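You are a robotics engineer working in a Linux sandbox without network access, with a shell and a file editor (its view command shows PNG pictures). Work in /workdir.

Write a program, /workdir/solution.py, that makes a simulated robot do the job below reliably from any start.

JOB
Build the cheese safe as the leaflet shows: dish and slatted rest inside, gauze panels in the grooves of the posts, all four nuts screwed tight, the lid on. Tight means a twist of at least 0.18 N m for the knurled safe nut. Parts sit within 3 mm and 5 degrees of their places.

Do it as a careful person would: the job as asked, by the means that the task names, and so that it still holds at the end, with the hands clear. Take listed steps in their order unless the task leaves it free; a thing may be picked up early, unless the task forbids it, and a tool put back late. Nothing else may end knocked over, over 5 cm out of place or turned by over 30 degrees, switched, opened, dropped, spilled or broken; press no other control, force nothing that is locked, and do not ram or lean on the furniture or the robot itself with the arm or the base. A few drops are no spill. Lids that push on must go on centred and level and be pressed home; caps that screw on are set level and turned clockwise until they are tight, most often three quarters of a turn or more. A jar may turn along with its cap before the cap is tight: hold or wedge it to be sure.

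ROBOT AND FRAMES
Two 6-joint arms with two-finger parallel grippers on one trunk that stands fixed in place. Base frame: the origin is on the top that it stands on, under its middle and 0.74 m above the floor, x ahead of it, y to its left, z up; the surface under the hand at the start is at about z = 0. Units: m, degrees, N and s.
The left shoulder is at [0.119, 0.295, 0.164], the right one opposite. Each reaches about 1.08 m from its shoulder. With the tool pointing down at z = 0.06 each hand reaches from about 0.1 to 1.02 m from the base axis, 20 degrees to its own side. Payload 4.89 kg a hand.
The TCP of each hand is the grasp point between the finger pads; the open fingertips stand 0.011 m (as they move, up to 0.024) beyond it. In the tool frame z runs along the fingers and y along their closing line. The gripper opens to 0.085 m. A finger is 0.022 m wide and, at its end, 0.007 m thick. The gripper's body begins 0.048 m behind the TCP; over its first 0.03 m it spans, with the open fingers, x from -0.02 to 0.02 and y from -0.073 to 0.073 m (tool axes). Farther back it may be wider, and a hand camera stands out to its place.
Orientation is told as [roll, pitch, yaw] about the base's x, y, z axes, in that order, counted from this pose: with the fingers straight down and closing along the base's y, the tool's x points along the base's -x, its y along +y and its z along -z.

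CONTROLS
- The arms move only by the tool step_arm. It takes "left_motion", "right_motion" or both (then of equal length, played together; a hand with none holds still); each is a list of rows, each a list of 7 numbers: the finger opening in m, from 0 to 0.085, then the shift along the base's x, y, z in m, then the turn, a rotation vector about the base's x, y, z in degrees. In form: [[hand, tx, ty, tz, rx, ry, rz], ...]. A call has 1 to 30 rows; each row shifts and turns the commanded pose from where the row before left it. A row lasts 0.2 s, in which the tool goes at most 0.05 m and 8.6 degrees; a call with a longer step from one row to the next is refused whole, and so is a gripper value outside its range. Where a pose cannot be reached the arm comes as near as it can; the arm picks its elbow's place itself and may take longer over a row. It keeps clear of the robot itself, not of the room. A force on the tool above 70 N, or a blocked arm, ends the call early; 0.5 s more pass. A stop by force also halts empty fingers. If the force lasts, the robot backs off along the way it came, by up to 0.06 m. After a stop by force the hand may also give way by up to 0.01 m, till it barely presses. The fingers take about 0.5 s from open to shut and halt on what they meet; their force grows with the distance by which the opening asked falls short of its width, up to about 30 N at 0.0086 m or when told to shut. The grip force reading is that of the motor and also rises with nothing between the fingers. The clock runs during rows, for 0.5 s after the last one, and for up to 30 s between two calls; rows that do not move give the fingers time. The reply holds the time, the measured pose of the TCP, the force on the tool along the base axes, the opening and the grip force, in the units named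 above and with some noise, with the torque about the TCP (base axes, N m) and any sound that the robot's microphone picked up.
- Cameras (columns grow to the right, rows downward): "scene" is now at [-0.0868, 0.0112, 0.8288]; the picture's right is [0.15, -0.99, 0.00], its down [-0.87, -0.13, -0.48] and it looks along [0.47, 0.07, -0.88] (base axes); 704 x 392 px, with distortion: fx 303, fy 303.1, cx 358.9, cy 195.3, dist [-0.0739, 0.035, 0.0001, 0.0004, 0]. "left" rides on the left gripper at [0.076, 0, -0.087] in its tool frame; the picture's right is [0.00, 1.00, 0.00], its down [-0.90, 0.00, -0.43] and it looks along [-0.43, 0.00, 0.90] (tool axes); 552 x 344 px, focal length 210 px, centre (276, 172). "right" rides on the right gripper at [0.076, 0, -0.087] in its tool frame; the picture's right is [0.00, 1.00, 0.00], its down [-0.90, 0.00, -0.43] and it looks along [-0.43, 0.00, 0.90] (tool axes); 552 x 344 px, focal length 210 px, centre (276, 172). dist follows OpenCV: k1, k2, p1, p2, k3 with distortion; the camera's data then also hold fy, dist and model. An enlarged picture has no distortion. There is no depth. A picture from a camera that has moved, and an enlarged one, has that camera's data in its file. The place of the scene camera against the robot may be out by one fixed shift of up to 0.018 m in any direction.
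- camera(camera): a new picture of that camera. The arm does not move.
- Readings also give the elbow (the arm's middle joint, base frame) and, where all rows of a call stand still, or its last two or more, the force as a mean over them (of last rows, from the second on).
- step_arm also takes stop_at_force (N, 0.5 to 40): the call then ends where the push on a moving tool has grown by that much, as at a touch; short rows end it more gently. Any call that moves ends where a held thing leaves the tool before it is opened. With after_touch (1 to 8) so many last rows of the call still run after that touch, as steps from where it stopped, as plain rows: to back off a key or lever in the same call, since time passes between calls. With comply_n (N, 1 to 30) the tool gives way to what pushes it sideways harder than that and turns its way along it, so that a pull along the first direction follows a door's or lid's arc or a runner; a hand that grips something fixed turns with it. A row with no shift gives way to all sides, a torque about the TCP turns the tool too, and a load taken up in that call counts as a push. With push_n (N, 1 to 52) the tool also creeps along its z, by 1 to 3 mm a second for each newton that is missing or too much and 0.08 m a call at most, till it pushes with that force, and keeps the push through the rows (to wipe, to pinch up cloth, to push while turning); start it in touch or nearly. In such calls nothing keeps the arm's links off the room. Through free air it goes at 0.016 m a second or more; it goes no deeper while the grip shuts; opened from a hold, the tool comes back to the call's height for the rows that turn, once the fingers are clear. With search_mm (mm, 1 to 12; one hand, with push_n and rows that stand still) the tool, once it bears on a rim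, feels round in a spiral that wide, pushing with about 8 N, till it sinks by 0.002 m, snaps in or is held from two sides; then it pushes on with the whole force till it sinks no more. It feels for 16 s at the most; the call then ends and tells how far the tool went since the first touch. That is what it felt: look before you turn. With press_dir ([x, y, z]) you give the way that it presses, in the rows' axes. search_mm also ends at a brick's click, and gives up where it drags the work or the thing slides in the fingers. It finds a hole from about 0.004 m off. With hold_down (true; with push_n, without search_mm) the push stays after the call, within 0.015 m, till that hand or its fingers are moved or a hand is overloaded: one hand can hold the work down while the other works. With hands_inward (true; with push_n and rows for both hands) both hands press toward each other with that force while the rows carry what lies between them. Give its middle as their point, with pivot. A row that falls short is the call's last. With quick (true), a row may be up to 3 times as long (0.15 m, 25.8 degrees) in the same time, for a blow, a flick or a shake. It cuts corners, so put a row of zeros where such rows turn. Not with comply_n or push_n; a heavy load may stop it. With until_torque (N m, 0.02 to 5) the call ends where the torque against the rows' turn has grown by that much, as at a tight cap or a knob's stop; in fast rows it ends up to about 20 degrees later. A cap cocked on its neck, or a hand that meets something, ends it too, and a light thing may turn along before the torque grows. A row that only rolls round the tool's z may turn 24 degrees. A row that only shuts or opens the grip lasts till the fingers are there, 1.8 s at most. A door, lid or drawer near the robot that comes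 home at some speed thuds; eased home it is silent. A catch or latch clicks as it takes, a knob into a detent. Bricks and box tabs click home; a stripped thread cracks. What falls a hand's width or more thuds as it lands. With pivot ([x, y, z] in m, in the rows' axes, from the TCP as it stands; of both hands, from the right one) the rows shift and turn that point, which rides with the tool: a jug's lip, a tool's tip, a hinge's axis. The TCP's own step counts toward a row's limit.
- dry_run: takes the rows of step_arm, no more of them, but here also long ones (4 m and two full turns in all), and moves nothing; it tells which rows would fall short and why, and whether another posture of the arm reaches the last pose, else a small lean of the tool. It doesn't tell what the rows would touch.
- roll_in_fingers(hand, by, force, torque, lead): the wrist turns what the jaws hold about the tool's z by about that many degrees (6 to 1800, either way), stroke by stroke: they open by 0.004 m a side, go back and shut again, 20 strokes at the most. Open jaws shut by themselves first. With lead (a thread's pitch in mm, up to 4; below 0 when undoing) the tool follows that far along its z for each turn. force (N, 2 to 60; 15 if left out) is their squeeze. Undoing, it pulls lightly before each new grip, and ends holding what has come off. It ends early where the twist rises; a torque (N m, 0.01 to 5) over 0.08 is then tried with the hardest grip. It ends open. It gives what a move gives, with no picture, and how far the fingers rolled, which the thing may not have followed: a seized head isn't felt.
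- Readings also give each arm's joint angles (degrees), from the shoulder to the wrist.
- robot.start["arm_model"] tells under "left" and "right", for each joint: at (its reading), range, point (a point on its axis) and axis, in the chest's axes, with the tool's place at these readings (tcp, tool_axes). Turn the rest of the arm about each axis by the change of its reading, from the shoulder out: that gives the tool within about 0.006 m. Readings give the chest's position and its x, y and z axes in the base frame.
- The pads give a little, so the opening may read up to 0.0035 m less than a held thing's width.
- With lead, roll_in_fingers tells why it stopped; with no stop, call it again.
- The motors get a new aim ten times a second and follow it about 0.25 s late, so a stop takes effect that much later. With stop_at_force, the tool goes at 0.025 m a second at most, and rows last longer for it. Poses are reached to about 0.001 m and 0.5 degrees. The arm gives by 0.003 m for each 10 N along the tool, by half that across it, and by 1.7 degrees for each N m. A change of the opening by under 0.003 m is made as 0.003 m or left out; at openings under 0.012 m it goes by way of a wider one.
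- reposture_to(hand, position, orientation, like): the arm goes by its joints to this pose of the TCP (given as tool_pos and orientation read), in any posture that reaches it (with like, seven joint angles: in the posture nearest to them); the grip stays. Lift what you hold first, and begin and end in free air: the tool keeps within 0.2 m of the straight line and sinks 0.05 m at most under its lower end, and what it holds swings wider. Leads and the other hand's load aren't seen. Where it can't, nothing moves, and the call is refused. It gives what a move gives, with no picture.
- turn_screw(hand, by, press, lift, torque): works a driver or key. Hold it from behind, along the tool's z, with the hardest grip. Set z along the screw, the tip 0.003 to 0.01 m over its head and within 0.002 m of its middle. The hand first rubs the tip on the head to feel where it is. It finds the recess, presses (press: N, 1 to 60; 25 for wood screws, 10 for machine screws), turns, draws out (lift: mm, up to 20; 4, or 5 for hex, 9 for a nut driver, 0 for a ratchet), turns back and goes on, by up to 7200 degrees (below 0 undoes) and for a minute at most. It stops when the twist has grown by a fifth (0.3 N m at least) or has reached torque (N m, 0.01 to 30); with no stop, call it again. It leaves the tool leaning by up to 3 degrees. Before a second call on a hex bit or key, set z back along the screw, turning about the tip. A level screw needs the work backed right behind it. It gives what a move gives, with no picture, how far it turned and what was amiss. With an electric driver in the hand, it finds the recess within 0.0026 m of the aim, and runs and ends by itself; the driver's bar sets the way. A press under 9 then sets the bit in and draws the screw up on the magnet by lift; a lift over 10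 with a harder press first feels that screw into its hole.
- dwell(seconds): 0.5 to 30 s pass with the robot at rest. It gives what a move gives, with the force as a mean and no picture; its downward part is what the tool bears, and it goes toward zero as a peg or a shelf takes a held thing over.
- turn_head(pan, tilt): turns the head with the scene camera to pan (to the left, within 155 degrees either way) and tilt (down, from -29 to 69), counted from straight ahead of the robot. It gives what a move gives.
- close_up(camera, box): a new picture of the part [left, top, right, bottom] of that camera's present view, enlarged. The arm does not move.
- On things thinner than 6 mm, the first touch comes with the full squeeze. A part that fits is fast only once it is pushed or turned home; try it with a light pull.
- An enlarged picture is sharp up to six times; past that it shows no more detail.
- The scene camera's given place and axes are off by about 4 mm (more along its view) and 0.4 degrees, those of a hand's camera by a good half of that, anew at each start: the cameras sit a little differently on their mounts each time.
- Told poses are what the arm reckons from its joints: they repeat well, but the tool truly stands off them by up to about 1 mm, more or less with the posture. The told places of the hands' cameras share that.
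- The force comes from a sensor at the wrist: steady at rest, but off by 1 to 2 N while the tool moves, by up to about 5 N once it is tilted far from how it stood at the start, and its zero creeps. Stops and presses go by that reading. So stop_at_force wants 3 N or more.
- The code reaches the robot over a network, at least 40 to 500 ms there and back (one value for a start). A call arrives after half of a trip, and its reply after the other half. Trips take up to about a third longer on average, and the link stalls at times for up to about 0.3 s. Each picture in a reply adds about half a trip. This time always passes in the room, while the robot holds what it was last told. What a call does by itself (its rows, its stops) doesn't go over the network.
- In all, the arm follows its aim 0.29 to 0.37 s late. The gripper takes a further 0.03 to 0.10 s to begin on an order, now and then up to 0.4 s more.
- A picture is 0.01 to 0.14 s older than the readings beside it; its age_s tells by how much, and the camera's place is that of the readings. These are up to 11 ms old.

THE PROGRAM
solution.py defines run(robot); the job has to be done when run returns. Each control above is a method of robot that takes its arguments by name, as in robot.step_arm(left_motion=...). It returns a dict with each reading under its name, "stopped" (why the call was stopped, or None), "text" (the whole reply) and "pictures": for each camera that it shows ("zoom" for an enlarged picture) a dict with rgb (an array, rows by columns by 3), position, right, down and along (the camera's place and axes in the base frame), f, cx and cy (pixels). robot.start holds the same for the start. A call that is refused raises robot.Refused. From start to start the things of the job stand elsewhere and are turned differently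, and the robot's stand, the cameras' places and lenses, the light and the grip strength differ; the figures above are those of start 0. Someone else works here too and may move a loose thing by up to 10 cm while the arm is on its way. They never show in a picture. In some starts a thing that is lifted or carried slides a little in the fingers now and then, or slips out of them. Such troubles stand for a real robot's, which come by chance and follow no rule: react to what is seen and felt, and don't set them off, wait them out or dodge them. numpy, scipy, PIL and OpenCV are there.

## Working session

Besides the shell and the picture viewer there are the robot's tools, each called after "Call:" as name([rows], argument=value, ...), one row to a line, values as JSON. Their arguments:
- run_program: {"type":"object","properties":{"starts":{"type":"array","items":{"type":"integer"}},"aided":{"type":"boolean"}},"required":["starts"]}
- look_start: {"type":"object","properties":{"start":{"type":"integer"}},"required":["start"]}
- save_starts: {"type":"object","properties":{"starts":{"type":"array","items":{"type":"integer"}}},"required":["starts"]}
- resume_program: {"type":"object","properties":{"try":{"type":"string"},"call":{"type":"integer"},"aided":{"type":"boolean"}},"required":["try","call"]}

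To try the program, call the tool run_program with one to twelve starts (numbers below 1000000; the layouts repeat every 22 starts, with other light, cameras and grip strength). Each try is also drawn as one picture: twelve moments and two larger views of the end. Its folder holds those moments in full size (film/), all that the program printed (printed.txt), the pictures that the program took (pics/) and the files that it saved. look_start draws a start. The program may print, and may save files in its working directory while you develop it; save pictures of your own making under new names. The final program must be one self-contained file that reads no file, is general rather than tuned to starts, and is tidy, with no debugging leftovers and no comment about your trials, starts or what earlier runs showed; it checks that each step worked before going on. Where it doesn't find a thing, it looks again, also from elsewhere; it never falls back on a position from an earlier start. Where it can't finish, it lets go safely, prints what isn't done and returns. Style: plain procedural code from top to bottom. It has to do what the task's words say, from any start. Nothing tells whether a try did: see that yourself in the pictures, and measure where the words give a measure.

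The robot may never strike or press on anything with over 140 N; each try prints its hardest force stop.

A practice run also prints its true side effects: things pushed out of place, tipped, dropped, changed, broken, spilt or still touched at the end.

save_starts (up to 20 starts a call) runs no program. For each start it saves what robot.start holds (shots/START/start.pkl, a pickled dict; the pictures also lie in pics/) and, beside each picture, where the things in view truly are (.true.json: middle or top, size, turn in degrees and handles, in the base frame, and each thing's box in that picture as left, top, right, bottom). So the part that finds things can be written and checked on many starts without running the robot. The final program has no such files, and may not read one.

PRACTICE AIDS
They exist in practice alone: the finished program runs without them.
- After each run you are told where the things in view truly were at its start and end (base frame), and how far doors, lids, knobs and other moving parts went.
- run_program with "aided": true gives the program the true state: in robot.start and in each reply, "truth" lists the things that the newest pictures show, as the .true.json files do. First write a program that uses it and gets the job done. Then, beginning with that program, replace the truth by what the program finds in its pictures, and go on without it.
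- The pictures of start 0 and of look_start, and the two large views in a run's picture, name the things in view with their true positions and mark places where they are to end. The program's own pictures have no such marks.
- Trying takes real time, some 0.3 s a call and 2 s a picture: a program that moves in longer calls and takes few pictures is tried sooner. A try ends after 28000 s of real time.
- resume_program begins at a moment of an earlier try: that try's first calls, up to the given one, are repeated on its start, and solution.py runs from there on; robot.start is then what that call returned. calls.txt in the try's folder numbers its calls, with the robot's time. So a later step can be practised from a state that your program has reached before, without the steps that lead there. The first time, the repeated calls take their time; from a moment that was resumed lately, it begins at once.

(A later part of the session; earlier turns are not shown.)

```bash
cd /workdir && cat src/f_hand.py
```

```text
# ---------------------------------------------------------------- choosing a grasp

ANY_WAY, STEEPEST = range(0, 360, 20), 72
LEANS = [0] + [sign * lean for lean in (15, 28, 40, 52, 65, 80, 95, 110, 125, 140, 155, 170) for sign in (-1, 1)]

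# For each kind: points between the pads, the usual one first, how far the fingertips go beyond them, the part's width
# there, the opening for the approach, and the hand's possible turns about the part.
GRIPS = {
    "dish": ([(0, 0, 0.0145)], 0.006, 0.042, 0.058, ANY_WAY),
    "rest": ([(0, 0, 0.040)], 0.007, 0.018, 0.026, (0, 180)),
    "post": ([(0, 0, z) for z in (0.102, 0.08, 0.058)], 0.010, 0.024, 0.040, (0, 90, 180, 270)),
    "long": ([(x, 0, 0.101) for x in (0, 0.05, -0.05)] + [(x, 0, z) for x in (0.076, -0.076) for z in (0.097, 0.055)],
             0.009, 0.006, 0.022, (0, 180)),
    "short": ([(x, 0, 0.101) for x in (0, 0.022, -0.022)] + [(x, 0, z) for x in (0.043, -0.043) for z in (0.097, 0.055)],
              0.009, 0.006, 0.022, (0, 180)),
    "frame": ([(0, 0.0625, 0.006), (0, -0.0625, 0.006)], 0.008, 0.035, 0.043, (0, 180)),
    "lid": ([(0, 0, 0.036)], 0.010, 0.026, 0.044, (0, 90, 180, 270)),
    "nut": ([(0, 0, 0.0105)], 0.0075, 0.0265, 0.038, ANY_WAY),
}


def grasp_pose(kind, point, yaw, lean, back=0.0):
    """The tool's pose in the part's axes."""
    _, beyond, width, _, _ = GRIPS[kind]
    R = pointing(yaw, lean)
    beyond -= back + 0.008 * min(abs(np.sin(np.radians(lean))), 0.6)
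    return pose(turn(yaw * Z) @ point - (tip_reach(width) - beyond) * R[:, 2], R)


def backed_off(T, by):
    """A tool pose farther up, in a direction that keeps the fingers on either side of what is between them."""
    return shifted(T, by * unit(Z - T[2, 1] * T[:3, 1]))


def awkwardness(hand, T):
    """The cost of a tool pose: nothing for fingers down with the last joint in its middle, without end when out of reach."""
    lean = angle_between(T[:3, 2], -Z)
    p = lean < STEEPEST and posture(hand, T)
    return lean / 50 + abs(p["roll"]) / 400 if p and abs(p["roll"]) < ROLL_LIMIT - 8 else np.inf


def cramp(hand, T, width, rise, ignore):
    """The cost of little room round the hand at a pose and on its way up from there; without end where it would touch."""
    room = clearance(hand, [T], width, ignore, load=False) + 0.01
    if room > 0.0105:
        room = min(room, clearance(hand, [backed_off(T, h) for h in (0.02, rise / 2, rise)], width, ignore, load=False) + 0.004)
    return max(0.02 - room, 0) * 60 if room > 0.0105 else np.inf


def best_place(hand, kind, grasp, places, rise):
    """Of a part's possible places, the number of the one that the hand reaches best with this grasp, and its cost."""
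    best = (np.inf, None)
    for cost, k in sorted((awkwardness(hand, place @ grasp), k) for k, place in enumerate(places)):
        if cost < best[0]:
            best = min(best, (cost + cramp(hand, places[k] @ grasp, GRIPS[kind][2] + 0.009, rise, []), k), key=lambda b: b[0])
    return best


def can_reach(hand, T):
    """Whether the hand has a clear way to a grasp."""
    way = route(hand, backed_off(T, 0.04))
    return way is not None and is_taken(hand, way + [backed_off(T, -0.002)])


def plan_grasp(hand, name, places, rise):
    """The best grasp with which the hand can both take the part where it is and set it in one of these places, or None."""
    kind = things[name]["kind"]
    points, _, _, wide, yaws = GRIPS[kind]
    parts = [things[name]["pose"]] + ([things[name]["pose"] @ OVERTURNS[kind]] if kind in OVERTURNS else [])
    body, queue = placed(SHAPES[kind]["solids"], np.eye(4)), []
    ways_up = {tuple(np.round(place[2, :3], 1)): place[:3, :3] for place in places}.values()
    for part, point, yaw, lean, back in itertools.product(parts, points, yaws, LEANS, (0, 0.0025, 0.005)):
        grasp = grasp_pose(kind, point, yaw, lean, back)
        blind = kind == "long" and lean > -15
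        unusual = np.linalg.norm(np.abs(point) - np.abs(points[0]))
        to_take = awkwardness(hand, part @ grasp) + 150 * back + lean / 500 + 1.5 * blind + 40 * unusual
        to_set = min(angle_between(up @ grasp[:3, 2], -Z) for up in ways_up) if to_take < np.inf else 90
        if to_set < STEEPEST:
            heapq.heappush(queue, (to_take + to_set / 50, len(queue), to_take, grasp, part))
    while queue and queue[0][0] < np.inf:
        cost, number, to_take, grasp, part = heapq.heappop(queue)
        if to_take is None:
            log("plan", name, "cost %.2f" % cost, show(grasp @ pose(R=DOWN)))
            if can_reach(hand, part @ grasp):
                things[name]["pose"] = part
                return grasp
        elif solid_gap(moved(grasp, hand_spheres(wide)), body) > 0.0005:
            cost = to_take + cramp(hand, part @ grasp, wide, 0.06, [name])
            if cost < np.inf:
                heapq.heappush(queue, (cost + best_place(hand, kind, grasp, places, rise)[0], number, None, grasp, part))
    return None


# ---------------------------------------------------------------- taking and setting down

def side_view(hand, name):
    """The idle hand's picture of a held part, set right by where that camera sees the safe. None when it does not see it."""
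    safe = things["safe"]["pose"]
    seen, share = fits("safe", safe, [picture(OTHER[hand], bounds("safe", safe, 0.008))], (0.002,) * 3 + (0.15,) * 3, ["safe"])
    if share < 0.8 * GOOD:
        return None
    pic = picture(OTHER[hand], bounds(things[name]["kind"], things[name]["pose"], 0.015))
    pic["told"] = safe @ inverse(seen) @ pic["told"]
    log("side view", show(inverse(safe) @ seen), "%.2f" % share)
    return pic


def measure_held(hand):
    """Finds how the part sits between the fingers, over the safe: about as before, or, where it has slid, anew."""
    held = now["held"][hand]
    name = held["name"]
    kind, before = things[name]["kind"], things[name]["pose"]
    pics = [pic for pic in (picture(hand, bounds(kind, before, 0.008)), side_view(hand, name)) if pic]
    T, sag, spin = tool(hand), 1.2 if kind in ("frame", "lid") else 0.4, 1.5 if kind == "lid" else 0.3
    options = {"axes": T[:3, :3], "about": apply(T, (0, 0, 0.012))}
    part, share = fits(kind, before, pics, (0.001, 0.0005, 0.001, sag, sag, spin), [name], **options)
    slid, slid_share = fits(kind, before, pics, (0.003, 0.0005, 0.004, sag, 4.0, spin), [name], **options)
    log("held", name, show(inverse(T) @ part @ inverse(held["pose"])), "%.2f" % share, "wide", show(inverse(T) @ slid @ inverse(held["pose"])), "%.2f" % slid_share, "SLID" * int(slid_share > share + 0.03))
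    if slid_share > share + (0.03 if len(pics) > 1 else 0.1):
        part, share = slid, slid_share
    if share > 0.8 * GOOD:
        held["pose"], things[name]["pose"] = inverse(T) @ part, part
    keep_pics(name, pics)  # dev


def pick(hand, name, grasp):
    """Takes a part with this grasp, after a last look from just above it."""
    _, _, width, wide, _ = GRIPS[things[name]["kind"]]
    set_grip(hand, wide)
    first = things[name]["pose"]
    travel(hand, backed_off(first @ grasp, 0.04))
    seen = measure(hand, name, 0.003)
    if seen and apart(first, things[name]["pose"])[0] > 0.0015:
        send(hand, line(tool(hand), backed_off(things[name]["pose"] @ grasp, 0.04)))
        seen = measure(hand, name, 0.0015)
    if not seen:
        raise Trouble("the %s is not where it was" % name)
    part = things[name]["pose"]
    send(hand, line(tool(hand), backed_off(part @ grasp, 0.036)), still=1)
    if not creep(hand, part @ grasp, 0.003, 5.0):
        send(hand, [backed_off(tool(hand), 0.0012)])
    arrived = apart(tool(hand), part @ grasp)[0] < 0.0045
    log("at grasp", name, arrived, show(inverse(part @ grasp) @ tool(hand)), state(hand))
    if arrived:
        set_grip(hand, 0.0)
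        log("closed", state(hand))
    if not arrived or abs(opening(hand) + 0.0008 - width) > 0.0028:
        set_grip(hand, wide)
        send(hand, line(tool(hand), backed_off(part @ grasp, 0.04), 0.01))
        raise Trouble("the fingers did not get hold of the %s" % name)
    between = inverse(tool(hand)) @ part
    between[1, 3] -= apply(between, grasp[:3, 3])[1]
    now["held"][hand] = {"name": name, "pose": between, "width": width, "from": part, "misses": 0}
    lift_clear(hand)


def let_go(hand, rise=0.04):
    """Opens the fingers a little and draws them off upward."""
    now["held"][hand] = None
    set_grip(hand, opening(hand) + 0.009)
    send(hand, line(tool(hand), backed_off(tool(hand), rise), 0.012))


def spare_places(name, landings):
    """Poses in which a part can rest on the free ground between the robot and the safe."""
    kind, places = things[name]["kind"], []
    others = solids_of([other for other in things if other not in (name, "table")])
    for x, y, yaw, R in itertools.product((0.24, 0.18), (0, -0.1, 0.1), range(0, 360, 45), landings):
        T = pose(R=turn(yaw * Z) @ R)
        corners = bounds(kind, T, 0)
        T = shifted(T, (x, y + site()[1], -corners[:, 2].min()) - corners.mean(0) * (1, 1, 0))
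        if solid_gap(moved(T, part_spheres(kind)), others) > 0.02:
            places.append(T)
    return places


def landings_of(kind):
    """The ways up in which a part may be set down: upright, and on its side."""
    return LANDINGS[:1], LANDINGS[4:] if kind in PANELS else LANDINGS[2:]


def put_down(hand, wanted=()):
    """Sets the held part down: at a wanted pose, or where it came from or on free ground, upright if it can, or else right below."""
    held = now["held"][hand]
    spare = [place for landings in landings_of(things[held["name"]]["kind"]) for place in spare_places(held["name"], landings)]
    for place in [*wanted, *sorted([held["from"]] + spare, key=lambda place: tilt_of(place) > 5), None]:
        if place is None:
            creep(hand, raised(tool(hand), -tool(hand)[2, 3]), 0.004, 4.0)
            break
        goal = place @ inverse(held["pose"])
        way = clearance(hand, [raised(goal, 0.03)]) > 0 and (route(hand, raised(goal, 0.03)) or detour(hand, raised(goal, 0.03)))
        if way:
            travel(hand, raised(goal, 0.03), way)
            creep(hand, raised(goal, -0.004), 0.003, 4.0)
            break
    let_go(hand)


# ---------------------------------------------------------------- setting a part into the safe

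def aim(hand, place, height):
    """The tool pose that has the held part at this height over its place in the safe."""
    return raised(things["safe"]["pose"] @ place, height) @ inverse(now["held"][hand]["pose"])


def miss(hand, place):
    """Where the held part stands against its place, in the place's axes."""
    return inverse(things["safe"]["pose"] @ place) @ things[now["held"][hand]["name"]]["pose"]


def line_up(hand, place, height):
    """Holds the part over its place, measuring both the safe and the part."""
    travel(hand, aim(hand, place, height + 0.012))
    if measure(hand, "safe", 0.002) is None:
        raise Trouble("the safe is not where it was")
    measure_held(hand)
    send(hand, line(tool(hand), aim(hand, place, height)))
    measure(hand, "safe", 0.001)
    measure_held(hand)
    log("lined up", show(miss(hand, place)), "safe", show(things["safe"]["pose"]))


def sink(hand, place, height):
    """Lowers the held part through free air or along its guides, going on past a light rub."""
    for limit in (8.0, 10.0, 12.0):
        if creep(hand, aim(hand, place, height), 0.005, limit) or miss(hand, place)[2, 3] < height + 0.003:
            return True
    return False


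def wiggle(hand, place, radius):
    """Presses lightly and feels round in a spiral."""
    pressed, turns = aim(hand, place, miss(hand, place)[2, 3] - 0.0022), np.arange(28) * np.pi / 5
    send(hand, [shifted(pressed, radius * min(a / 8, 1) * np.array([np.cos(a), np.sin(a), 0])) for a in turns] + [pressed], still=1)


def enter(hand, place, entry):
    """Lowers the held part past the height where it meets a rim; where it lands on the rim, it feels round for the way in."""
    below = max(entry - 0.007, -0.002)
    for radius in (0.0018, 0.0024, 0.003, 0.004, None):
        through = creep(hand, aim(hand, place, below), 0.0015)
        log("entry %.0f radius" % (entry * 1e3), radius, through, show(miss(hand, place)), state(hand))
        if through or miss(hand, place)[2, 3] < entry - min(0.0032, 0.55 * entry):
            return True
        if radius is None:
            return False
        if radius > 0.002:
            send(hand, [aim(hand, place, entry + 0.004)])
            measure_held(hand)
            creep(hand, aim(hand, place, below), 0.0015)
        wiggle(hand, place, radius)


def sight_corner(hand, place, corner, entry):
    """Corrects where the held panel is thought to be, from one close picture of its corner and of the post under it."""
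    held, safe = now["held"][hand], things["safe"]["pose"]
    end, mouth = np.sign(corner[0]), apply(place, corner + np.sign(corner[0]) * 0.0075 * X + entry * Z)
    stile = things[held["name"]]["pose"] @ pose(corner, yaw=90 - 90 * end)
    pic = picture(hand, apply(safe, mouth + 0.02 * np.array(list(itertools.product((-1, 1), (-1, 1), (0, 1))))))
    post, post_share = fit("safe", safe, [pic], (0.001, 0.001, 0.0002, 0.01, 0.01, 0.01), ignore=["safe"],
                           keep=lambda points: (np.abs(points - mouth) < (0.014, 0.014, 0.002)).all(1))
    seen, share = fit("stile", stile, [pic], (0.0015, 0.001, 0.0002, 0.2, 0.01, 0.01), stile[:3, 3], stile[:3, :3], [held["name"]])
    error = (seen - stile)[:3, 3] * (share > GOOD) - (post - safe)[:3, 3] * (post_share > GOOD)
    log("corner", np.round(1e3 * (seen - stile)[:3, 3] @ (safe @ place)[:3, :3], 1), "%.2f" % share, "post", np.round(1e3 * (post - safe)[:3, 3] @ (safe @ place)[:3, :3], 1), "%.2f" % post_share, "end", end)
    keep_pics("stuck", [pic])  # dev
    things[held["name"]]["pose"] = shifted(things[held["name"]]["pose"], error * (1, 1, 0))
    held["pose"] = inverse(tool(hand)) @ things[held["name"]]["pose"]


def enter_grooves(hand, place, entry):
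    """Sets a panel's one corner in its groove, draws that post outward with it, and swings the other corner down.

    Each corner feels from side to side as it goes; after a miss, the second one tries to one side.
    """
    held = now["held"][hand]
    end = np.sign(apply(inverse(held["pose"]), CAMERA[:3, 3])[0])
    corner = end * SHAPES[things[held["name"]]["kind"]]["solids"][0, 3] * X
    tilt = np.degrees(0.0035 / abs(corner[0]))

    def held_at(inset, depth, slope, near=0.0, far=0.0):
        R = turn(np.degrees((near - far) / (2 * corner[0])) * Z) @ turn(end * slope * Y)
        part = pose(corner + (-end * inset, near, entry - depth), R) @ pose(-corner)
        return things["safe"]["pose"] @ place @ part @ inverse(held["pose"])

    send(hand, line(tool(hand), held_at(0.002, -0.004, tilt), 0.005))
    sight_corner(hand, place, corner, entry)
    sways = np.sin(np.arange(1, 25) * np.pi / 4)
    first = [held_at(0.002, depth, tilt, 0.0017 * sway) for depth, sway in zip(np.linspace(-0.002, 0.0045, 24), sways)]
    over = [held_at(inset, 0.005, tilt) for inset in (0.001, 0, -0.001, -0.0017)]
    if not send(hand, first + over, still=0, stop_at_force=8.0):
        log("first corner False", show(miss(hand, place)), state(hand))
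        return False
    aside = (0, 0.0015, -0.0015, 0.0028, -0.0028, 0)[held["misses"]]
    held["misses"] += 1
    second = [held_at(-0.0017, 0.005 + 0.001 * t, tilt * (1 - t), 0, aside + 0.002 * sway) for t, sway in zip(np.linspace(0.05, 0.85, 24), sways)]
    down = [held_at(-0.0008, 0.007, 0), held_at(0, 0.008, 0)]
    ok = send(hand, second + down, still=1, stop_at_force=8.0)
    log("swung", ok, show(miss(hand, place)), state(hand))
    ok = ok and creep(hand, aim(hand, place, entry - 0.02), 0.002, 5.0)
    log("in grooves", ok, show(miss(hand, place)), state(hand))
    return ok


def lower(hand, place, entries):
    """Lowers the held part into its place, slowly at the heights where it enters something."""
    is_panel = things[now["held"][hand]["name"]]["kind"] in PANELS
    for entry in entries:
        if is_panel and not enter_grooves(hand, place, entry):
            return False
        if not is_panel and not (sink(hand, place, entry + 0.003) and enter(hand, place, entry)):
            return False
    if miss(hand, place)[2, 3] > 0.006 and not sink(hand, place, 0.004):
        return False
    for limit in (4.0, 8.0):
        creep(hand, aim(hand, place, -0.006), limit=limit)
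        log("seated", show(miss(hand, place)), state(hand))
        if miss(hand, place)[2, 3] < 0.003:
            return True
        wiggle(hand, place, 0.0015)
    return False


def sits_in(hand, name, place):
    """Whether a picture, from here or from elsewhere, shows the part within a small distance of its place."""
    kind, pics = things[name]["kind"], []
    lean, spin = 0.25 if kind in ("post", *PANELS) else 1.0, 0.001 if kind in ROUND else 1.0
    for _ in range(3):
        measure(hand, "safe", 0.0015)
        there = things["safe"]["pose"] @ place
        pics.append(picture(hand, bounds(kind, there, 0.008)))
        T, share = fits(kind, there, pics[-1:], (0.001, 0.001, 0.002, lean, lean, spin), [name], axes=there[:3, :3])
        log("placed", name, show(inverse(there) @ T), "%.2f" % share)
        if share > GOOD and np.linalg.norm(middle_of(kind, T) - middle_of(kind, there)) < 0.003 and apart(T, there)[1] < 5:
            things[name]["pose"] = T
            return True
        if len(pics) == 3 or not look_at(hand, middle_of(kind, there), 0.14 + 1.3 * size_of(kind), pics, [name, "safe"]):
            return False


def spin_down(hand, angle):
    """Runs a loose nut down its rod in long strokes of the wrist, ending early where it turns stiffly."""
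    wide = now["grip"][hand]
    while angle > 100:
        first, axis = posture(hand, tool(hand))["roll"], tool(hand)[:3, 2]
        forth = [[0.016, 0, 0, 0, 0, 0, 0], [0.016, 0, 0, -0.001, 0, 0, 0]] + [[0.016, 0, 0, 0, *(STROKE / 13 * axis).tolist()]] * 13
        stopped = take_in(now["robot"].step_arm(**{hand + "_motion": forth}, until_torque=0.12))["stopped"]
        turned = first - posture(hand, tool(hand))["roll"]
        log("stroke", "%.0f" % turned, stopped, state(hand))
        angle -= max(turned, 100)
        if stopped and "left the tool" not in stopped:
            return
        if angle > 100:
            back = [[wide, 0, 0, 0, 0, 0, 0], [wide, 0, 0, 0.001, 0, 0, 0]] + [[wide, 0, 0, 0, *(-turned / 13 * axis).tolist()]] * 13
            take_in(now["robot"].step_arm(**{hand + "_motion": back}))


def round_nut(hand, seat, roll):
    """Brings the open fingers down round the nut on a rod, with the arm's last joint at this angle."""
    set_grip(hand, 0.036)
    grasps = [grasp_pose("nut", (0, 0, 0.0105), yaw, 0, 0.004) for yaw in range(0, 360, 4)]
    grasp = min(grasps, key=lambda grasp: abs(posture(hand, things["safe"]["pose"] @ seat @ grasp)["roll"] - roll))
    travel(hand, raised(things["safe"]["pose"] @ seat @ grasp, 0.03))
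    if not measure(hand, "safe", 0.002):
        raise Trouble("the safe is not where it was")
    goal = things["safe"]["pose"] @ seat @ grasp
    send(hand, line(tool(hand), raised(goal, 0.022)), still=0)
    creep(hand, goal, 0.004, 6.0)
    log("at nut", show(inverse(goal) @ tool(hand)), state(hand))


def screw_tight(hand, name, place):
    """Turns a nut that sits on its rod down onto the frame, until it is tight there. Returns its place."""
    seat = raised(place, -NUT_REST)
    round_nut(hand, seat, STROKE / 2)
    spin_down(hand, 6 * STROKE)
    for torque in TWISTS:
        reply = take_in(now["robot"].roll_in_fingers(hand=hand, by=720, force=25, torque=torque, lead=1000 * PITCH))
        log("rolled", reply.get("fingers rolled"), reply["stopped"], state(hand), reply.get("sound") or "")
        set_grip(hand, 0.04)
        send(hand, line(tool(hand), raised(tool(hand), 0.025), 0.015), still=1)
        if "torque asked for" in (reply["stopped"] or "") and sits_in(hand, name, seat):
            return seat
        round_nut(hand, seat, 0)
    raise Trouble("the %s did not get tight" % name)


def build_in(name, place):
    """Makes a part that sits in its place a piece of the safe's shape."""
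    now["built"][name] = (things.pop(name)["kind"], place)
    SHAPES["safe"] = merged([("base", np.eye(4)), *now["built"].values()])
```

```bash
cd /workdir && cat src/g_steps.py src/z_run.py; cat exp/devlog.py; cat t27.py; cat dev.py
```

```text
# ---------------------------------------------------------------- getting ready

def note_rack(rack):
    note("rack", "tray", rack)
    for k, (kind, T) in enumerate(RACK):
        note("%s %d" % (kind, k), kind, rack @ T)


def look_round():
    """Finds the base and both trays, and notes what the arms must keep off."""
    for hand in HANDS:
        straighten(hand)
        send(hand, line(tool(hand), raised(tool(hand), 0.39 - tool(hand)[2, 3])), still=0)
    pic = survey("right", ("safe", "frame", "lid"), (0.08, 0.5, -0.45, 0.25))
    tray = things["frame"]["pose"][:3, 3] * (1, 1, 0) - 0.056 * X
    note("tray", "tray", pose(tray))
    note("leaflet", "leaflet", pose(tray + (0.16, -0.075, 0)))
    note("furniture", "beyond", pose(tray + (0.335, 0.335, 0)))
    note_cloth(pic)
    for k, place in enumerate(brass_spots(pic, area_round(tray, 0.33))):
        note("nut %d" % k, "nut", pose(place * (1, 1, 0)))
    pic = survey("left", ("rack",), (0.15, 0.55, 0.15, 0.6))
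    note_rack(things["rack"]["pose"])
    for name in ("rest", "dish"):
        spot("left", name, pic, area_round(things["rack"]["pose"][:3, 3] + 0.1 * X, 0.35))


def sliding_way(grasp, goal):
    """The clearest way along which the right hand can slide the base to the goal, and how much room it has."""
    start, best = things["safe"]["pose"], (-1.0, None)
    now["held"]["right"] = {"name": "safe", "pose": inverse(grasp), "width": 0.043}
    for share, turned in ((0.5, 0.5), (0.7, 0.0), (0.25, 0.0), (0.25, 1.0), (0.0, 0.0)):
        place = start[:3, 3] + (goal - start)[:3, 3] * (share, 1, 0)
        between = pose(place, turn(turned * wrap(yaw_of(goal) - yaw_of(start)) * Z) @ start[:3, :3])
        way = line(start @ grasp, between @ grasp, 0.012, 4.0) + line(between @ grasp, goal @ grasp, 0.012, 4.0)
        rooms = np.minimum([clearance("right", [T], 0.044, ["table"]) for T in [start @ grasp] + way], 0.015)
        best = max(best, (rooms.min() - min(rooms[0], 0) + 0.1 * rooms.mean(), way), key=lambda b: b[0])
    now["held"]["right"] = None
    return best


def draw_base_out():
    """Slides the base to the site."""
    for _ in range(4):
        base = things["safe"]["pose"]
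        goal = pose(site() + base[2, 3] * Z, yaw=90 + 180 * np.round((yaw_of(base) - 90) / 180))
        if apart(base, goal)[0] < 0.03 and apart(base, goal)[1] < 15:
            return
        options = []
        for side in (1, -1):
            for yaw in (90, -90):
                grasp = pose((side * 0.0412, 0, 0.038), pointing(yaw))
                if cramp("right", base @ grasp, 0.044, 0.15, ["safe"]) < 0.5:
                    options.append((sliding_way(grasp, goal)[0] - abs(posture("right", base @ grasp)["roll"]) / 1e5, grasp))
        room, grasp = max(options, key=lambda option: option[0], default=(-1, None))
        log("drag room", room)
        if room < -0.004:
            raise Trouble("there is no room to slide the base out")
        set_grip("right", 0.047)
        travel("right", raised(base @ grasp, 0.15))
        if measure("right", "safe", 0.002):
            base = things["safe"]["pose"]
            send("right", line(tool("right"), raised(base @ grasp, 0.14)), still=0)
            if creep("right", raised(base @ grasp, 0.01), 0.005, 6.0):
                creep("right", raised(base @ grasp, -0.0005))
                log("in slot", show(inverse(base) @ tool("right")), state("right"))
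                if tool("right")[2, 3] < base[2, 3] + 0.04:
                    set_grip("right", 0.0)
                    grasp = inverse(base) @ tool("right")
                    if opening("right") > 0.038:
                        send("right", sliding_way(grasp, goal)[1] or [], stop_at_force=25.0)
                        things["safe"]["pose"] = tool("right") @ inverse(grasp)
                    set_grip("right", 0.046)
            send("right", line(tool("right"), raised(tool("right"), 0.19 - tool("right")[2, 3]), 0.02))
        if not measure("right", "safe", 0.003):
            locate("safe", "safe", things["safe"]["pose"][:3, 3])
    raise Trouble("the base could not be slid out")


def prepare(hand, names):
    """Calibrates a hand's camera, and corrects the poses of the things that it has found before."""
    work_with(hand)
    try:
        calibrate(hand)
    except Trouble as trouble:
        log("TROUBLE", trouble)
        locate("safe", "safe", things["safe"]["pose"][:3, 3])
        calibrate(hand)
    for name in names:
        if name in things:
            pics = [now["first seen"].pop(name)]
            things[name]["pose"], _ = fit(name, things[name]["pose"], pics, (0.004,) * 3 + (0.3,) * 3, ignore=list(things))
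            log("refit", name, show(things[name]["pose"]), "%.2f" % _)


def get_ready():
    look_round()
    prepare("right", ("frame", "lid"))
    draw_base_out()
    prepare("left", ("rack", "rest"))
    note_rack(things["rack"]["pose"])
    now["first seen"].clear()  # dev


# ---------------------------------------------------------------- the steps of the leaflet

# For each kind, in the leaflet's order: the hand that sets it in, its places in the safe, its turns that are all
# the same there, and the heights over its place at which it enters something.
STEPS = {
    "dish": ("left", [pose(SEAT * Z)], ANY_WAY, [0.005]),
    "rest": ("left", [pose(SEAT * Z)], (0, 180), [0.005]),
    "post": ("left", [pose((x, y, SEAT), yaw=yaw) for (x, y), yaw in zip(CORNERS, (180, 270, 0, 90))], (0,), [0.144, 0.121, 0.005]),
    "long": ("left", [pose((0, y, BASE_TOP)) for y in (-0.062, 0.062)], (0, 180), [0.111]),
    "short": ("left", [pose((x, 0, BASE_TOP), yaw=90) for x in (-0.095, 0.095)], (0, 180), [0.111]),
    "frame": ("right", [pose(0.131 * Z)], (0, 180), [0.028, 0.004]),
    "nut": ("right", [pose((x, y, 0.143 + NUT_REST)) for x, y in CORNERS], ANY_WAY, [0.016 - NUT_REST]),
    "lid": ("right", [pose(0.135 * Z)], (0, 180), [0.008]),
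}
TRIES = 12


def free_places(kind):
    _, places, turns, _ = STEPS[kind]
    return [place @ pose(yaw=yaw) for place in places for yaw in turns
            if all(other != kind or apart(place, taken)[0] > 0.01 for other, taken in now["built"].values())]


def take_for(name, places, rise):
    """Takes a part with a hand that can bring it to one of these places. Returns that hand and the place's number."""
    kind = things[name]["kind"]
    for hand in (STEPS[kind][0], OTHER[STEPS[kind][0]]):
        work_with(hand)
        grasp = plan_grasp(hand, name, places, rise) if places else None
        if grasp is not None:
            pick(hand, name, grasp)
            return hand, best_place(hand, kind, grasp, places, rise)[1]
    return None, None


def restack(name):
    """Sets a part that cannot go straight into the safe down anew: upright, or failing that on its side."""
    for landings in landings_of(things[name]["kind"]):
        places = spare_places(name, landings)
        hand, number = take_for(name, places, 0.04)
        if hand:
            return put_down(hand, [places[number]] + sorted(places, key=lambda place: apart(place, places[number])[1]))
    if not things.pop("cloth", None):
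        raise Stuck("no hand can take the %s" % name)


def set_in(name):
    """Takes a part from where it lies and sets it into a free place of the safe. Returns that place, or None."""
    kind = things[name]["kind"]
    places, entries = free_places(kind), STEPS[kind][3]
    hand, number = take_for(name, [things["safe"]["pose"] @ place for place in places], entries[0] + 0.03)
    if hand is None:
        return restack(name)
    place = places[number]
    for _ in range(6 if kind in PANELS else 3):
        line_up(hand, place, entries[0] + 0.014)
        checkpoint(name + " lined up", place=place)
        if lower(hand, place, entries):
            if kind == "lid":
                creep(hand, aim(hand, place, -0.008), 0.001, 12.0)
            let_go(hand)
            return place if sits_in(hand, name, place) else None
        creep(hand, aim(hand, place, entries[0] + 0.02), 0.005, 20.0)
    raise Trouble("the %s did not go in" % name)


def regain(name):
    """After a mishap: frees the hand and finds the safe again. Returns the part's place if it has ended up in one."""
    hand = now["working"]
    if now["held"][hand]:
        lift_clear(hand)
        put_down(hand)
    set_grip(hand, 0.04)
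    lift_clear(hand)
    if not (look_at(hand, middle_of("safe", things["safe"]["pose"]), 0.3, ignore=["safe", name]) and measure(hand, "safe", 0.004)):
        locate("safe", "safe", things["safe"]["pose"][:3, 3])
    last = inverse(things["safe"]["pose"]) @ things[name]["pose"]
    place = min(free_places(things[name]["kind"]), key=lambda place: np.dot(apart(place, last), (1, 1e-4)))
    return place if np.hypot(*(place - last)[:2, 3]) < 0.015 and sits_in(now["working"], name, place) else None


def next_part(kind, passed=()):
    """The name of the next loose part of a kind, with its pose known."""
    hand = STEPS[kind][0]
    work_with(hand)
    for name in sorted((name for name in things if things[name]["kind"] == kind), key=lambda name: things[name]["pose"][1, 3]):
        if name in things and name not in passed and (kind not in ROUND or confirm(hand, name)):
            return name
    if passed:
        return None
    name = "%s %d" % (kind, 10 + len(now["built"]))
    locate(name, kind, things["rack"]["pose"][:3, 3] + 0.23 * X if hand == "left" else things["tray"]["pose"][:3, 3] - 0.2 * X)
    return name


def install(kind):
    """Sets one part of a kind into the safe, starting anew from wherever it is when something goes wrong."""
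    now["leeway"] = 0.0
    name, passed = next_part(kind), []
    for _ in range(TRIES):
        try:
            place = set_in(name)
        except Stuck:
            log("STUCK", name, show(things[name]["pose"]))
            checkpoint("stuck " + name)
            passed.append(name)
            name = next_part(kind, passed)
            if name is None:
                if not give_leeway():
                    raise
                name, passed = passed[0], []
            continue
        except Trouble as trouble:
            log("TROUBLE", trouble)
            checkpoint("trouble " + name)
            place = regain(name)
        if place is not None:
            build_in(name, screw_tight(now["working"], name, place) if kind == "nut" else place)
            checkpoint(name + " done")
            return
        locate(name, kind, middle_of(kind, things[name]["pose"]))
    raise Trouble("the %s could not be set in" % name)


def finish():
    """Puts back what is still held and takes both hands clear."""
    for hand in sorted(HANDS, key=lambda hand: hand != now["working"]):
        try:
            if now["held"][hand]:
                lift_clear(hand)
                put_down(hand)
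            if "rack" in things:
                park(hand)
        except (Trouble, now["robot"].Refused) as trouble:
            print("The %s hand could not be cleared: %s." % (hand, trouble))


def run(robot):
    robot = Counting(robot)  # dev
    begin(robot)
    to_do = [kind for kind, (_, places, _, _) in STEPS.items() for _ in places]
    try:
        get_ready()
        checkpoint("ready")
        while to_do:
            install(to_do[0])
            to_do.pop(0)
        print("The cheese safe is built.")
    except (Trouble, robot.Refused) as trouble:
        log(traceback.format_exc())
        checkpoint("failed")
        print("Stopped because %s. Not yet in place: %s." % (trouble, ", ".join(to_do)))
    finish()
import pickle, base64, zlib, time, traceback
LOG = open("log.txt", "w")
T0 = time.time()
def log(*a):
    print("%6.1f" % now["reply"].get("clock", 0), *a, *(["wall %.0f cpu %.0f" % (time.time() - T0, time.process_time())] if a[0] == "CHECKPOINT" else []), file=LOG, flush=True)
def show(T):
    return "[%.1f %.1f %.1f | %.1f %.1f %.1f]" % (*(T[:3, 3] * 1e3), *Rotation.from_matrix(T[:3, :3]).as_euler("xyz", degrees=True))
def state(h):
    r = now["reply"]
    return "tool %s F %s T %s w %.4f g %.0f" % (show(tool(h) @ pose(R=DOWN)), r[h + "_force"], r[h + "_torque"], r[h + "_grip_width"], r[h + "_grasp_force"])
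class Counting:
    def __init__(s, r, n=0): s.r, s.n, s.start, s.Refused = r, n, r.start, r.Refused
    def __getattr__(s, k):
        def f(**kw):
            s.n += 1
            out = getattr(s.r, k)(**kw)
            s.last = out
            if k in ('camera', 'close_up') and out.get('truth') is not None: now['truth'] = out['truth']
            return out
        return f
def checkpoint(label, **extra):
    n = now["robot"].n
    log("CHECKPOINT", label, "call", n)
    pickle.dump(dict(things=things, now={k: v for k, v in now.items() if k not in ("robot", "reply")}, reply={k: v for k, v in now["reply"].items() if k != "pictures"}, cloth=SHAPES.get("cloth"), extra=extra, n=n), open("cp_%d.pkl" % n, "wb"))
def restore(robot, blob):
    d = pickle.loads(zlib.decompress(base64.b64decode(blob)))
    things.clear(); things.update(d["things"]); now.clear(); now.update(d["now"]); now.update(robot=Counting(robot, d["n"]), reply=d["reply"])
    if d["cloth"]: SHAPES["cloth"] = d["cloth"]
    SHAPES["safe"] = merged([("base", np.eye(4)), *now["built"].values()])
    return d["extra"]
def guarded(f):
    try: f()
    except Exception as e:
        log(traceback.format_exc()); print("FAILED", repr(e)); checkpoint("failed")
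KEPT = [0]
def keep_pics(name, pics, force=False, place=None, radius=None):
    if not (force or name[:4] in ("long", "shor", "stuc")): return
    KEPT[0] += 1
    out = []
    for pic in pics:
        q = {k: v for k, v in pic.items() if k not in ("log", "blurred", "tints")}
        q["jpg"] = cv2.imencode(".jpg", np.clip(np.exp(pic["log"]) - 8 + 0.5, 0, 255).astype(np.uint8)[:, :, ::-1], [1, 95])[1]
        out.append(q)
    f = "k_%03d_%s.pkl" % (KEPT[0], name.replace(" ", ""))
    pickle.dump(dict(pics=out, things=things, now={k: v for k, v in now.items() if k not in ("robot", "reply")}, reply={k: v for k, v in now["reply"].items() if k != "pictures"}, cloth=SHAPES.get("cloth"), extra=name, place=place, radius=radius, truth=now.get("truth")), open(f, "wb"))
    log("kept", f)
import sys,glob
from dev import *
from core import *
ims=[]
for f in sys.argv[1:]:
    P=lk(f); hand='left'; held=now['held'][hand]; name=held['name']; kind=things[name]['kind']; panel=things[name]['pose']; safe=things['safe']['pose']
    place=min(free_places(kind),key=lambda p:np.dot(apart(safe@p,panel),(1,1e-3)))
    end=np.sign(apply(inverse(held["pose"]), CAMERA[:3, 3])[0]); corner=end*SHAPES[kind]['solids'][0,3]*X
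    pic=P[0]; stile=panel@pose(corner,yaw=90-90*end)
    seen, share = fit("stile", stile, [pic], (0.0015, 0.001, 0.0002, 0.2, 0.01, 0.01), stile[:3, 3], stile[:3, :3], [name])
    print(f[5:],np.round(1e3*(seen-stile)[:3,3]@(safe@place)[:3,:3],1),'%.2f'%share,now['weak'])
    c=apply(panel,corner); uv=project(pic,c); r=int(0.018*pic['f']/np.linalg.norm(camera_of(pic)[:3,3]-c)); s=300/(2*r)
    M=np.float32([[s,0,150-s*uv[0]],[0,s,120-s*uv[1]]])
    im=cv2.warpAffine(pic['rgb'][:,:,::-1].copy(),M,(300,300),flags=cv2.INTER_CUBIC); im=np.uint8(255*(im/255.)**0.7)
    for T,col in ((stile,(255,255,0)),(seen,(0,0,255))):
        Q,_=edges_in_view('stile',T,pic,obstacles([name]))
        for u in (project(pic,Q)-uv)*s+(150,120): cv2.circle(im,(int(round(u[0])),int(round(u[1]))),1,col,-1)
    cv2.putText(im,f[-28:-9],(3,12),0,.4,(255,255,255)); ims.append(im)
cv2.imwrite('v/a.png',grid(ims,5))
import json,cv2,numpy as np,glob,os
def load(path):
    path=path.replace('.png','')
    d=json.load(open(path+'.json'))
    d={k:(np.array(v) if isinstance(v,list) else v) for k,v in d.items()}
    d['rgb']=cv2.imread(path+'.png')[:,:,::-1].copy()
    return d
def back(pic,uv,z):
    uv=np.atleast_2d(np.array(uv,float))
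    r=pic['along']+((uv[:,:1]-pic['cx'])*pic['right']+(uv[:,1:]-pic['cy'])*pic['down'])/pic['f']
    return pic['position']+r*((z-pic['position'][2])/r[:,2:])
def proj(pic,P):
    d=np.asarray(P,float)-pic['position']; z=d@pic['along']
    return np.stack([pic['cx']+pic['f']*(d@pic['right'])/z, pic['cy']+pic['f']*(d@pic['down'])/z],-1)
def rect(pic,c,ex,ey,w,h,res,grid=None):
    """picture on the plane through c spanned by ex (right), ey (down); w,h,res,grid in mm"""
    X,Y=np.meshgrid(np.arange(-w/2,w/2,res),np.arange(-h/2,h/2,res))
    P=np.array(c)+X[...,None]*1e-3*np.array(ex)+Y[...,None]*1e-3*np.array(ey)
    uv=proj(pic,P).astype(np.float32)-0.5
    im=cv2.remap(pic['rgb'][:,:,::-1],uv[...,0],uv[...,1],cv2.INTER_CUBIC)
    if grid:
        H,W=im.shape[:2]
        for k in range(-int(w/2/grid),int(w/2/grid)+1):
            x=int(round((k*grid+w/2)/res)); 
            for y in range(-int(h/2/grid),int(h/2/grid)+1): cv2.circle(im,(x,int(round((y*grid+h/2)/res))),1,(255,255,0) if (k%5 or y%5) else (0,0,255),-1)
    return im
import core,pickle
def setup(start=0):
    class Rb: pass
    r=Rb(); r.start=pickle.load(open('/workdir/shots/0/start.pkl','rb')); core.begin(r)
def lpic(path,hand,width=0.085,tool=None):
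    d=load(path); p=core.as_picture(hand,d); p['tool']=p['told']@core.inverse(core.CAMERA) if tool is None else tool; p['width']=width; p['rgb']=d['rgb']; return p
def truth(s):
    T={}
    for ss in (s%22,s%22+22):
      for c in ('scene','left','right'):
        try: L=json.load(open(f'/workdir/shots/{ss}/pics/000_{c}.true.json'))['things']
        except: continue
        for t in L:
            if t['centre'] not in [u['centre'] for u in T.get(t['name'],[])]: T.setdefault(t['name'],[]).append(t)
    return T
def draw(pic,items,scale=2,im=None):
    if im is None:
        im=np.clip(np.exp(pic['log'])-8,0,255).astype(np.uint8)[:,:,::-1]
        im=cv2.resize(im,None,fx=scale,fy=scale,interpolation=cv2.INTER_CUBIC)
    for k,(kind,T) in enumerate(items):
        P,_=core.edges_in_view(kind,T,pic,core.solids_of([]))
        for u in (core.project(pic,P)+0.5)*scale-0.5: 
            x,y=int(round(u[0])),int(round(u[1])); im[y,x]=[(255,255,0),(255,0,255),(0,255,0),(0,0,255)][k%4]
            if scale>=2: im[y,x+1]=im[y,x]
    return im
def grid(ims,cols):
    h=max(i.shape[0] for i in ims);w=max(i.shape[1] for i in ims); rows=(len(ims)+cols-1)//cols
    M=np.zeros((rows*h,cols*w,3),np.uint8)
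    for k,i in enumerate(ims): M[k//cols*h:k//cols*h+i.shape[0],k%cols*w:k%cols*w+i.shape[1]]=i
    return M
def rect2(pic,T,c,ex,ey,w,h,res,grid=10):
    """rectified view on a plane given in the part's frame (mm), with a grid"""
    X,Y=np.meshgrid(np.arange(-w/2,w/2,res),np.arange(-h/2,h/2,res))
    P=core.apply(T,np.array(c)*1e-3+X[...,None]*1e-3*np.array(ex)+Y[...,None]*1e-3*np.array(ey))
    uv=core.project(pic,P).astype(np.float32)
    im=cv2.remap(np.ascontiguousarray(pic['rgb'][:,:,::-1]),uv[...,0],uv[...,1],cv2.INTER_CUBIC)
    for k in range(-int(w/2/grid),int(w/2/grid)+1):
        for y in range(-int(h/2/grid),int(h/2/grid)+1): cv2.circle(im,(int(round((k*grid+w/2)/res)),int(round((y*grid+h/2)/res))),1,(255,255,0) if (k%5 or y%5) else (0,0,255),-1)
    return im
def prof(pic,T,a,b,along=(0,0,0),n=3):
    """edge positions (mm along a->b) in the part's frame"""
    a,b=np.array(a)*1e-3,np.array(b)*1e-3; L=np.linalg.norm(b-a); t=np.arange(0,L,0.0001)
    c=0
    for k in np.linspace(-1,1,9):
        P=core.apply(T,a+t[:,None]*(b-a)/L+k*np.array(along)*1e-3); c=c+core.sample(core.blurred(pic,0.8),core.project(pic,P)[None])[0]/9
    g=np.linalg.norm(np.gradient(c,axis=0),axis=1)*10
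    i=[k for k in range(3,len(g)-3) if g[k]==g[max(0,k-5):k+6].max()]
    i=sorted(sorted(i,key=lambda k:-g[k])[:n]); ax=np.argmax(np.abs(b-a))
    return [(round(float((a+t[k]*(b-a)/L)[ax]*1e3),1),round(float(g[k]),2)) for k in i]
KIND={'cheese safe base':'base','grooved safe post':'post','long gauze panel':'long','short gauze panel':'short','little vinegar dish':'dish','slatted cheese rest':'rest','safe top frame':'frame','cheese safe lid':'lid','knurled safe nut':'nut'}
def tposes(s):
    out=[]
    for n,L in truth(s).items():
        if n in KIND:
            for t in L:
                if any(k==KIND[n] and np.linalg.norm(T[:2,3]-t['centre'][:2])<.004 for k,T,_ in out): continue
                out.append((KIND[n],core.pose((*t['centre'][:2],t['centre'][2]-t['size'][2]/2),yaw=t['yaw']),t['tilt']))
    return out
def rpics(run,s):
    out=[]
    for f in sorted(glob.glob(f'/workdir/runs/{run}_start{s}/pics/*.png')):
        if '/000_' in f: continue
        d=json.load(open(f[:-4]+'.json')); out.append(f)
    return out
def lcp(path):
    d=pickle.load(open(path,'rb')); setup()
    core.things.clear(); core.things.update(d["things"]); r=core.now['reply']; core.now.update(d['now']); core.now['reply']=d.get('reply',r)
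    if d['cloth']: core.SHAPES['cloth']=d['cloth']
    core.SHAPES['safe']=core.merged([('base',np.eye(4)),*core.now['built'].values()])
    return d['extra']
def ldata(d):
    cps=sorted(glob.glob(d+'/cp_*.pkl'),key=lambda f:int(f.split('_')[-1][:-4])); lcp(cps[-1])
    D=pickle.load(open(d+'/data.pkl','rb')); G={}
    for e in D:
        p=e['pic']; p['log']=np.log(p['rgb'].astype(np.float32)+8); p['blurred']={}
        e['truth']=e['truth']['things'] if isinstance(e['truth'],dict) else e['truth']
        G.setdefault(e['label'],[]).append(e)
    return G
def use(e):
    core.things.clear(); core.things.update({n:t for n,t in e['things'].items() if not n.startswith(('junk','brass'))})
    if e['table'] is not None: core.now['table',e['pic']['hand']]=e['table']
def lk(path):
    lcp(path); P=pickle.load(open(path,'rb'))['pics']
    for p in P:
        p['rgb']=cv2.imdecode(p['jpg'],1)[:,:,::-1].copy(); p['log']=np.log(p['rgb'].astype(np.float32)+8); p['blurred']={}
    return P
```

```bash
cd /workdir && ls runs/035_start*/ | head -150; cat exp/drop.py exp/p1.py; cat lg.sh; nproc; free -g
```

```text
runs/035_start177/:
calls.txt
cp_112.pkl
cp_259.pkl
cp_310.pkl
cp_322.pkl
cp_334.pkl
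cp_347.pkl
cp_374.pkl
cp_386.pkl
cp_398.pkl
cp_49.pkl
cp_69.pkl
cp_80.pkl
cp_99.pkl
film
film.png
k_001_short2.pkl
k_002_short2.pkl
k_003_stuck.pkl
k_004_short2.pkl
k_005_short2.pkl
k_006_stuck.pkl
k_007_short2.pkl
k_008_short2.pkl
k_009_stuck.pkl
k_010_short2.pkl
k_011_short2.pkl
k_012_stuck.pkl
k_013_short2.pkl
k_014_short2.pkl
k_015_stuck.pkl
k_016_short2.pkl
k_017_short2.pkl
k_018_stuck.pkl
k_019_short2.pkl
k_020_short2.pkl
k_021_stuck.pkl
k_022_short2.pkl
k_023_short2.pkl
k_024_stuck.pkl
k_025_short3.pkl
k_026_short3.pkl
k_027_short3.pkl
k_028_short3.pkl
k_029_short2.pkl
k_030_short2.pkl
log.txt
pics
printed.txt
solution.py

runs/035_start179/:
calls.txt
cp_110.pkl
cp_260.pkl
cp_311.pkl
cp_323.pkl
cp_335.pkl
cp_348.pkl
cp_375.pkl
cp_387.pkl
cp_399.pkl
cp_50.pkl
cp_68.pkl
cp_81.pkl
cp_99.pkl
film
film.png
k_001_long0.pkl
k_002_long0.pkl
k_003_stuck.pkl
k_004_long0.pkl
k_005_long0.pkl
k_006_stuck.pkl
k_007_long0.pkl
k_008_long0.pkl
k_009_stuck.pkl
k_010_long0.pkl
k_011_long0.pkl
k_012_stuck.pkl
k_013_long0.pkl
k_014_long0.pkl
k_015_stuck.pkl
k_016_long0.pkl
k_017_long0.pkl
k_018_stuck.pkl
k_019_long0.pkl
k_020_long0.pkl
k_021_stuck.pkl
k_022_long0.pkl
k_023_long0.pkl
k_024_stuck.pkl
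k_025_short3.pkl
k_026_short3.pkl
k_027_short3.pkl
k_028_short3.pkl
k_029_short2.pkl
k_030_short2.pkl
log.txt
pics
printed.txt
solution.py

runs/035_start186/:
calls.txt
cp_63.pkl
film
film.png
k_001_safe.pkl
k_002_safe.pkl
log.txt
pics
printed.txt
solution.py

runs/035_start222/:
calls.txt
cp_108.pkl
cp_257.pkl
cp_308.pkl
cp_320.pkl
cp_330.pkl
cp_357.pkl
cp_370.pkl
cp_397.pkl
cp_409.pkl
cp_421.pkl
cp_50.pkl
cp_68.pkl
cp_79.pkl
cp_97.pkl
film
film.png
k_001_long1.pkl
k_002_long1.pkl
k_003_stuck.pkl
k_004_long1.pkl
k_005_long1.pkl
k_006_stuck.pkl
k_007_long1.pkl
k_008_long1.pkl
k_009_stuck.pkl
k_010_long1.pkl
k_011_long1.pkl
k_012_stuck.pkl
k_013_long1.pkl
k_014_long1.pkl
k_015_stuck.pkl
k_016_long1.pkl
# practice harness: lets parts fall on purpose to exercise the recovery
RNG = [None]
LEFT = {}
WORD = {"post": "post", "nut": "nut", "long": "long", "short": "short", "dish": "dish", "rest": "rest", "lid": "lid", "frame": "frame"}
HOME = {}
NEAR = [0.55]
_line_up, _locate = line_up, locate
def drop(hand, goal):
    rng, held = RNG[0], now["held"][hand]
    name = held["name"]; way = None
    HOME.setdefault(name, held["from"])
    if rng.random() < NEAR[0]:
        G = shifted(HOME[name], (rng.normal() * 0.004, rng.normal() * 0.004, rng.uniform(0.025, 0.16))) @ inverse(held["pose"])
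        way = clearance(hand, [G]) > 0 and route(hand, G)
    if not way:
        way = route(hand, goal) or detour(hand, goal) or [tool(hand)] * 3
        way = way[:max(2, int(len(way) * rng.uniform(0.15, 0.9)))]
    rows = rows_for(hand, way)
    for r in rows[-1:]: r[0] = opening(hand) + 0.006
    rows.append([rows[-1][0], 0, 0, 0, 0, 0, 0])
    for i in range(0, len(rows), 30): take_in(now["robot"].step_arm(**{hand + "_motion": rows[i:i + 30]}))
    now["held"][hand] = None; now["grip"][hand] = rows[-1][0]
    log("DROPPED", name, show(things[name]["pose"]))
    raise Trouble("dropped")
class Done(Exception): pass
FAKE = set()
def line_up(hand, place, height):
    name = now["held"][hand]["name"]; kind = things[name]["kind"]
    LEFT.setdefault(name, DROPS.get(kind, 0))
    if LEFT[name] > 0:
        LEFT[name] -= 1
        drop(hand, aim(hand, place, height + 0.012))
    if kind in FAKE:
        put_down(hand); raise Done()
    _line_up(hand, place, height)
def locate(name, kind, near):
    try: _locate(name, kind, near)
    finally:
        m = middle_of(kind, things[name]["pose"]) if name in things else near
        L = sorted([t for t in now.get("truth") or [] if WORD.get(kind, "base") in t["name"]], key=lambda t: np.linalg.norm(np.array(t["centre"]) - m))
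        log("LOCATED" if name in things else "LOST", name, np.round(m, 3), "tilt %.0f" % (tilt_of(things[name]["pose"]) if name in things else -1), "TRUE", [(t["centre"], t["yaw"], t["tilt"]) for t in L[:1]])
def attempt(kind):
    try: install(kind)
    except Done: log("FAKE DONE", kind)
    except Trouble as t:
        log("GAVE UP", kind, t); checkpoint("gave up")
        for h in HANDS:
            if now["held"][h]: lift_clear(h); put_down(h)
TRIES = 16
def start(robot):
    robot = Counting(robot); begin(robot); now["keep"] = True
    RNG[0] = np.random.default_rng(int(abs(robot.start["left_tool_pos"][0] + robot.start["right_tool_pos"][1]) * 1e4))
    get_ready(); checkpoint("ready")
DROPS = {}
def run(robot):
    def body():
        start(robot); rng = RNG[0]; keep = dict(STEPS)
        kind = "long" if rng.random() < 0.6 else "short"
        spot_ = STEPS[kind][1][rng.integers(2)]
        STEPS["post"] = (keep["post"][0], [p for p in keep["post"][1] if apart(p, spot_)[0] < 0.11], *keep["post"][2:])
        STEPS[kind] = (keep[kind][0], [spot_], *keep[kind][2:])
        install("post"); install("post")
        name = next_part(kind); places = free_places(kind)
        try:
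            hand, number = take_for(name, [things["safe"]["pose"] @ p for p in places], 0.141); place = places[number]
            bias = np.zeros(3)
            for i in range(7):
                _line_up(hand, place, 0.125)
                held = now["held"][hand]; true = held["pose"].copy()
                held["pose"] = true @ pose((bias[0], bias[1], 0), yaw=bias[2]); things[name]["pose"] = tool(hand) @ held["pose"]
                m = held["misses"]; ok = enter_grooves(hand, place, 0.111)
                log("RESULT", kind, ok, "misses", m, "bias", np.round(bias * (1e3, 1e3, 1), 2))
                held["pose"] = true
                creep(hand, aim(hand, place, 0.131), 0.005, 20.0)
                if ok or held["misses"] > 4:
                    held["misses"] = 0
                    bias = rng.uniform(-1, 1, 3) * (0.0025, 0.0018, 0.45 if kind == "long" else 0.7)
            _line_up(hand, place, 0.125)
            if lower(hand, place, [0.111]):
                let_go(hand); build_in(name, place)
            else:
                creep(hand, aim(hand, place, 0.131), 0.005, 20.0); put_down(hand)
        except Trouble as t:
            log("TROUBLE", t); regain(name); things.pop(name, None)
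        STEPS.update(keep)
        DROPS.update(long=1, short=1); FAKE.update(PANELS); NEAR[0] = 0.85
        for other in [n for n in things if things[n]["kind"] in PANELS][::-1][:2]:
            if other in things and now["reply"]["clock"] < 680:
                k = things[other]["kind"]
                globals()["next_part"] = lambda kind, passed=(), other=other: None if passed else other
                attempt(k)
    guarded(body)
#!/bin/bash
# lg.sh run start [from-pattern] : log without the fit lines
grep -v '   fit ' runs/$1_start$2/log.txt | sed -E -e 's/stopped in row/row/; s/the force on the tool changed by as much as was asked; *(the *)?[a-z]*/touch/; s/ w 0\.0([0-9]{3}) g [0-9]+/ w\1/' ${NT:+-e 's/tool \[[^]]*\] //'} | awk -v p="$3" 'p==""||f||$0~p{f=1;print}' | grep -v -E '^  +[A-Za-z^~]|^Trace|^$' | cut -c1-${W:-200}
2
               total        used        free      shared  buff/cache   available
Mem:               3           0           3           0           0           3
Swap:              0           0           0
```

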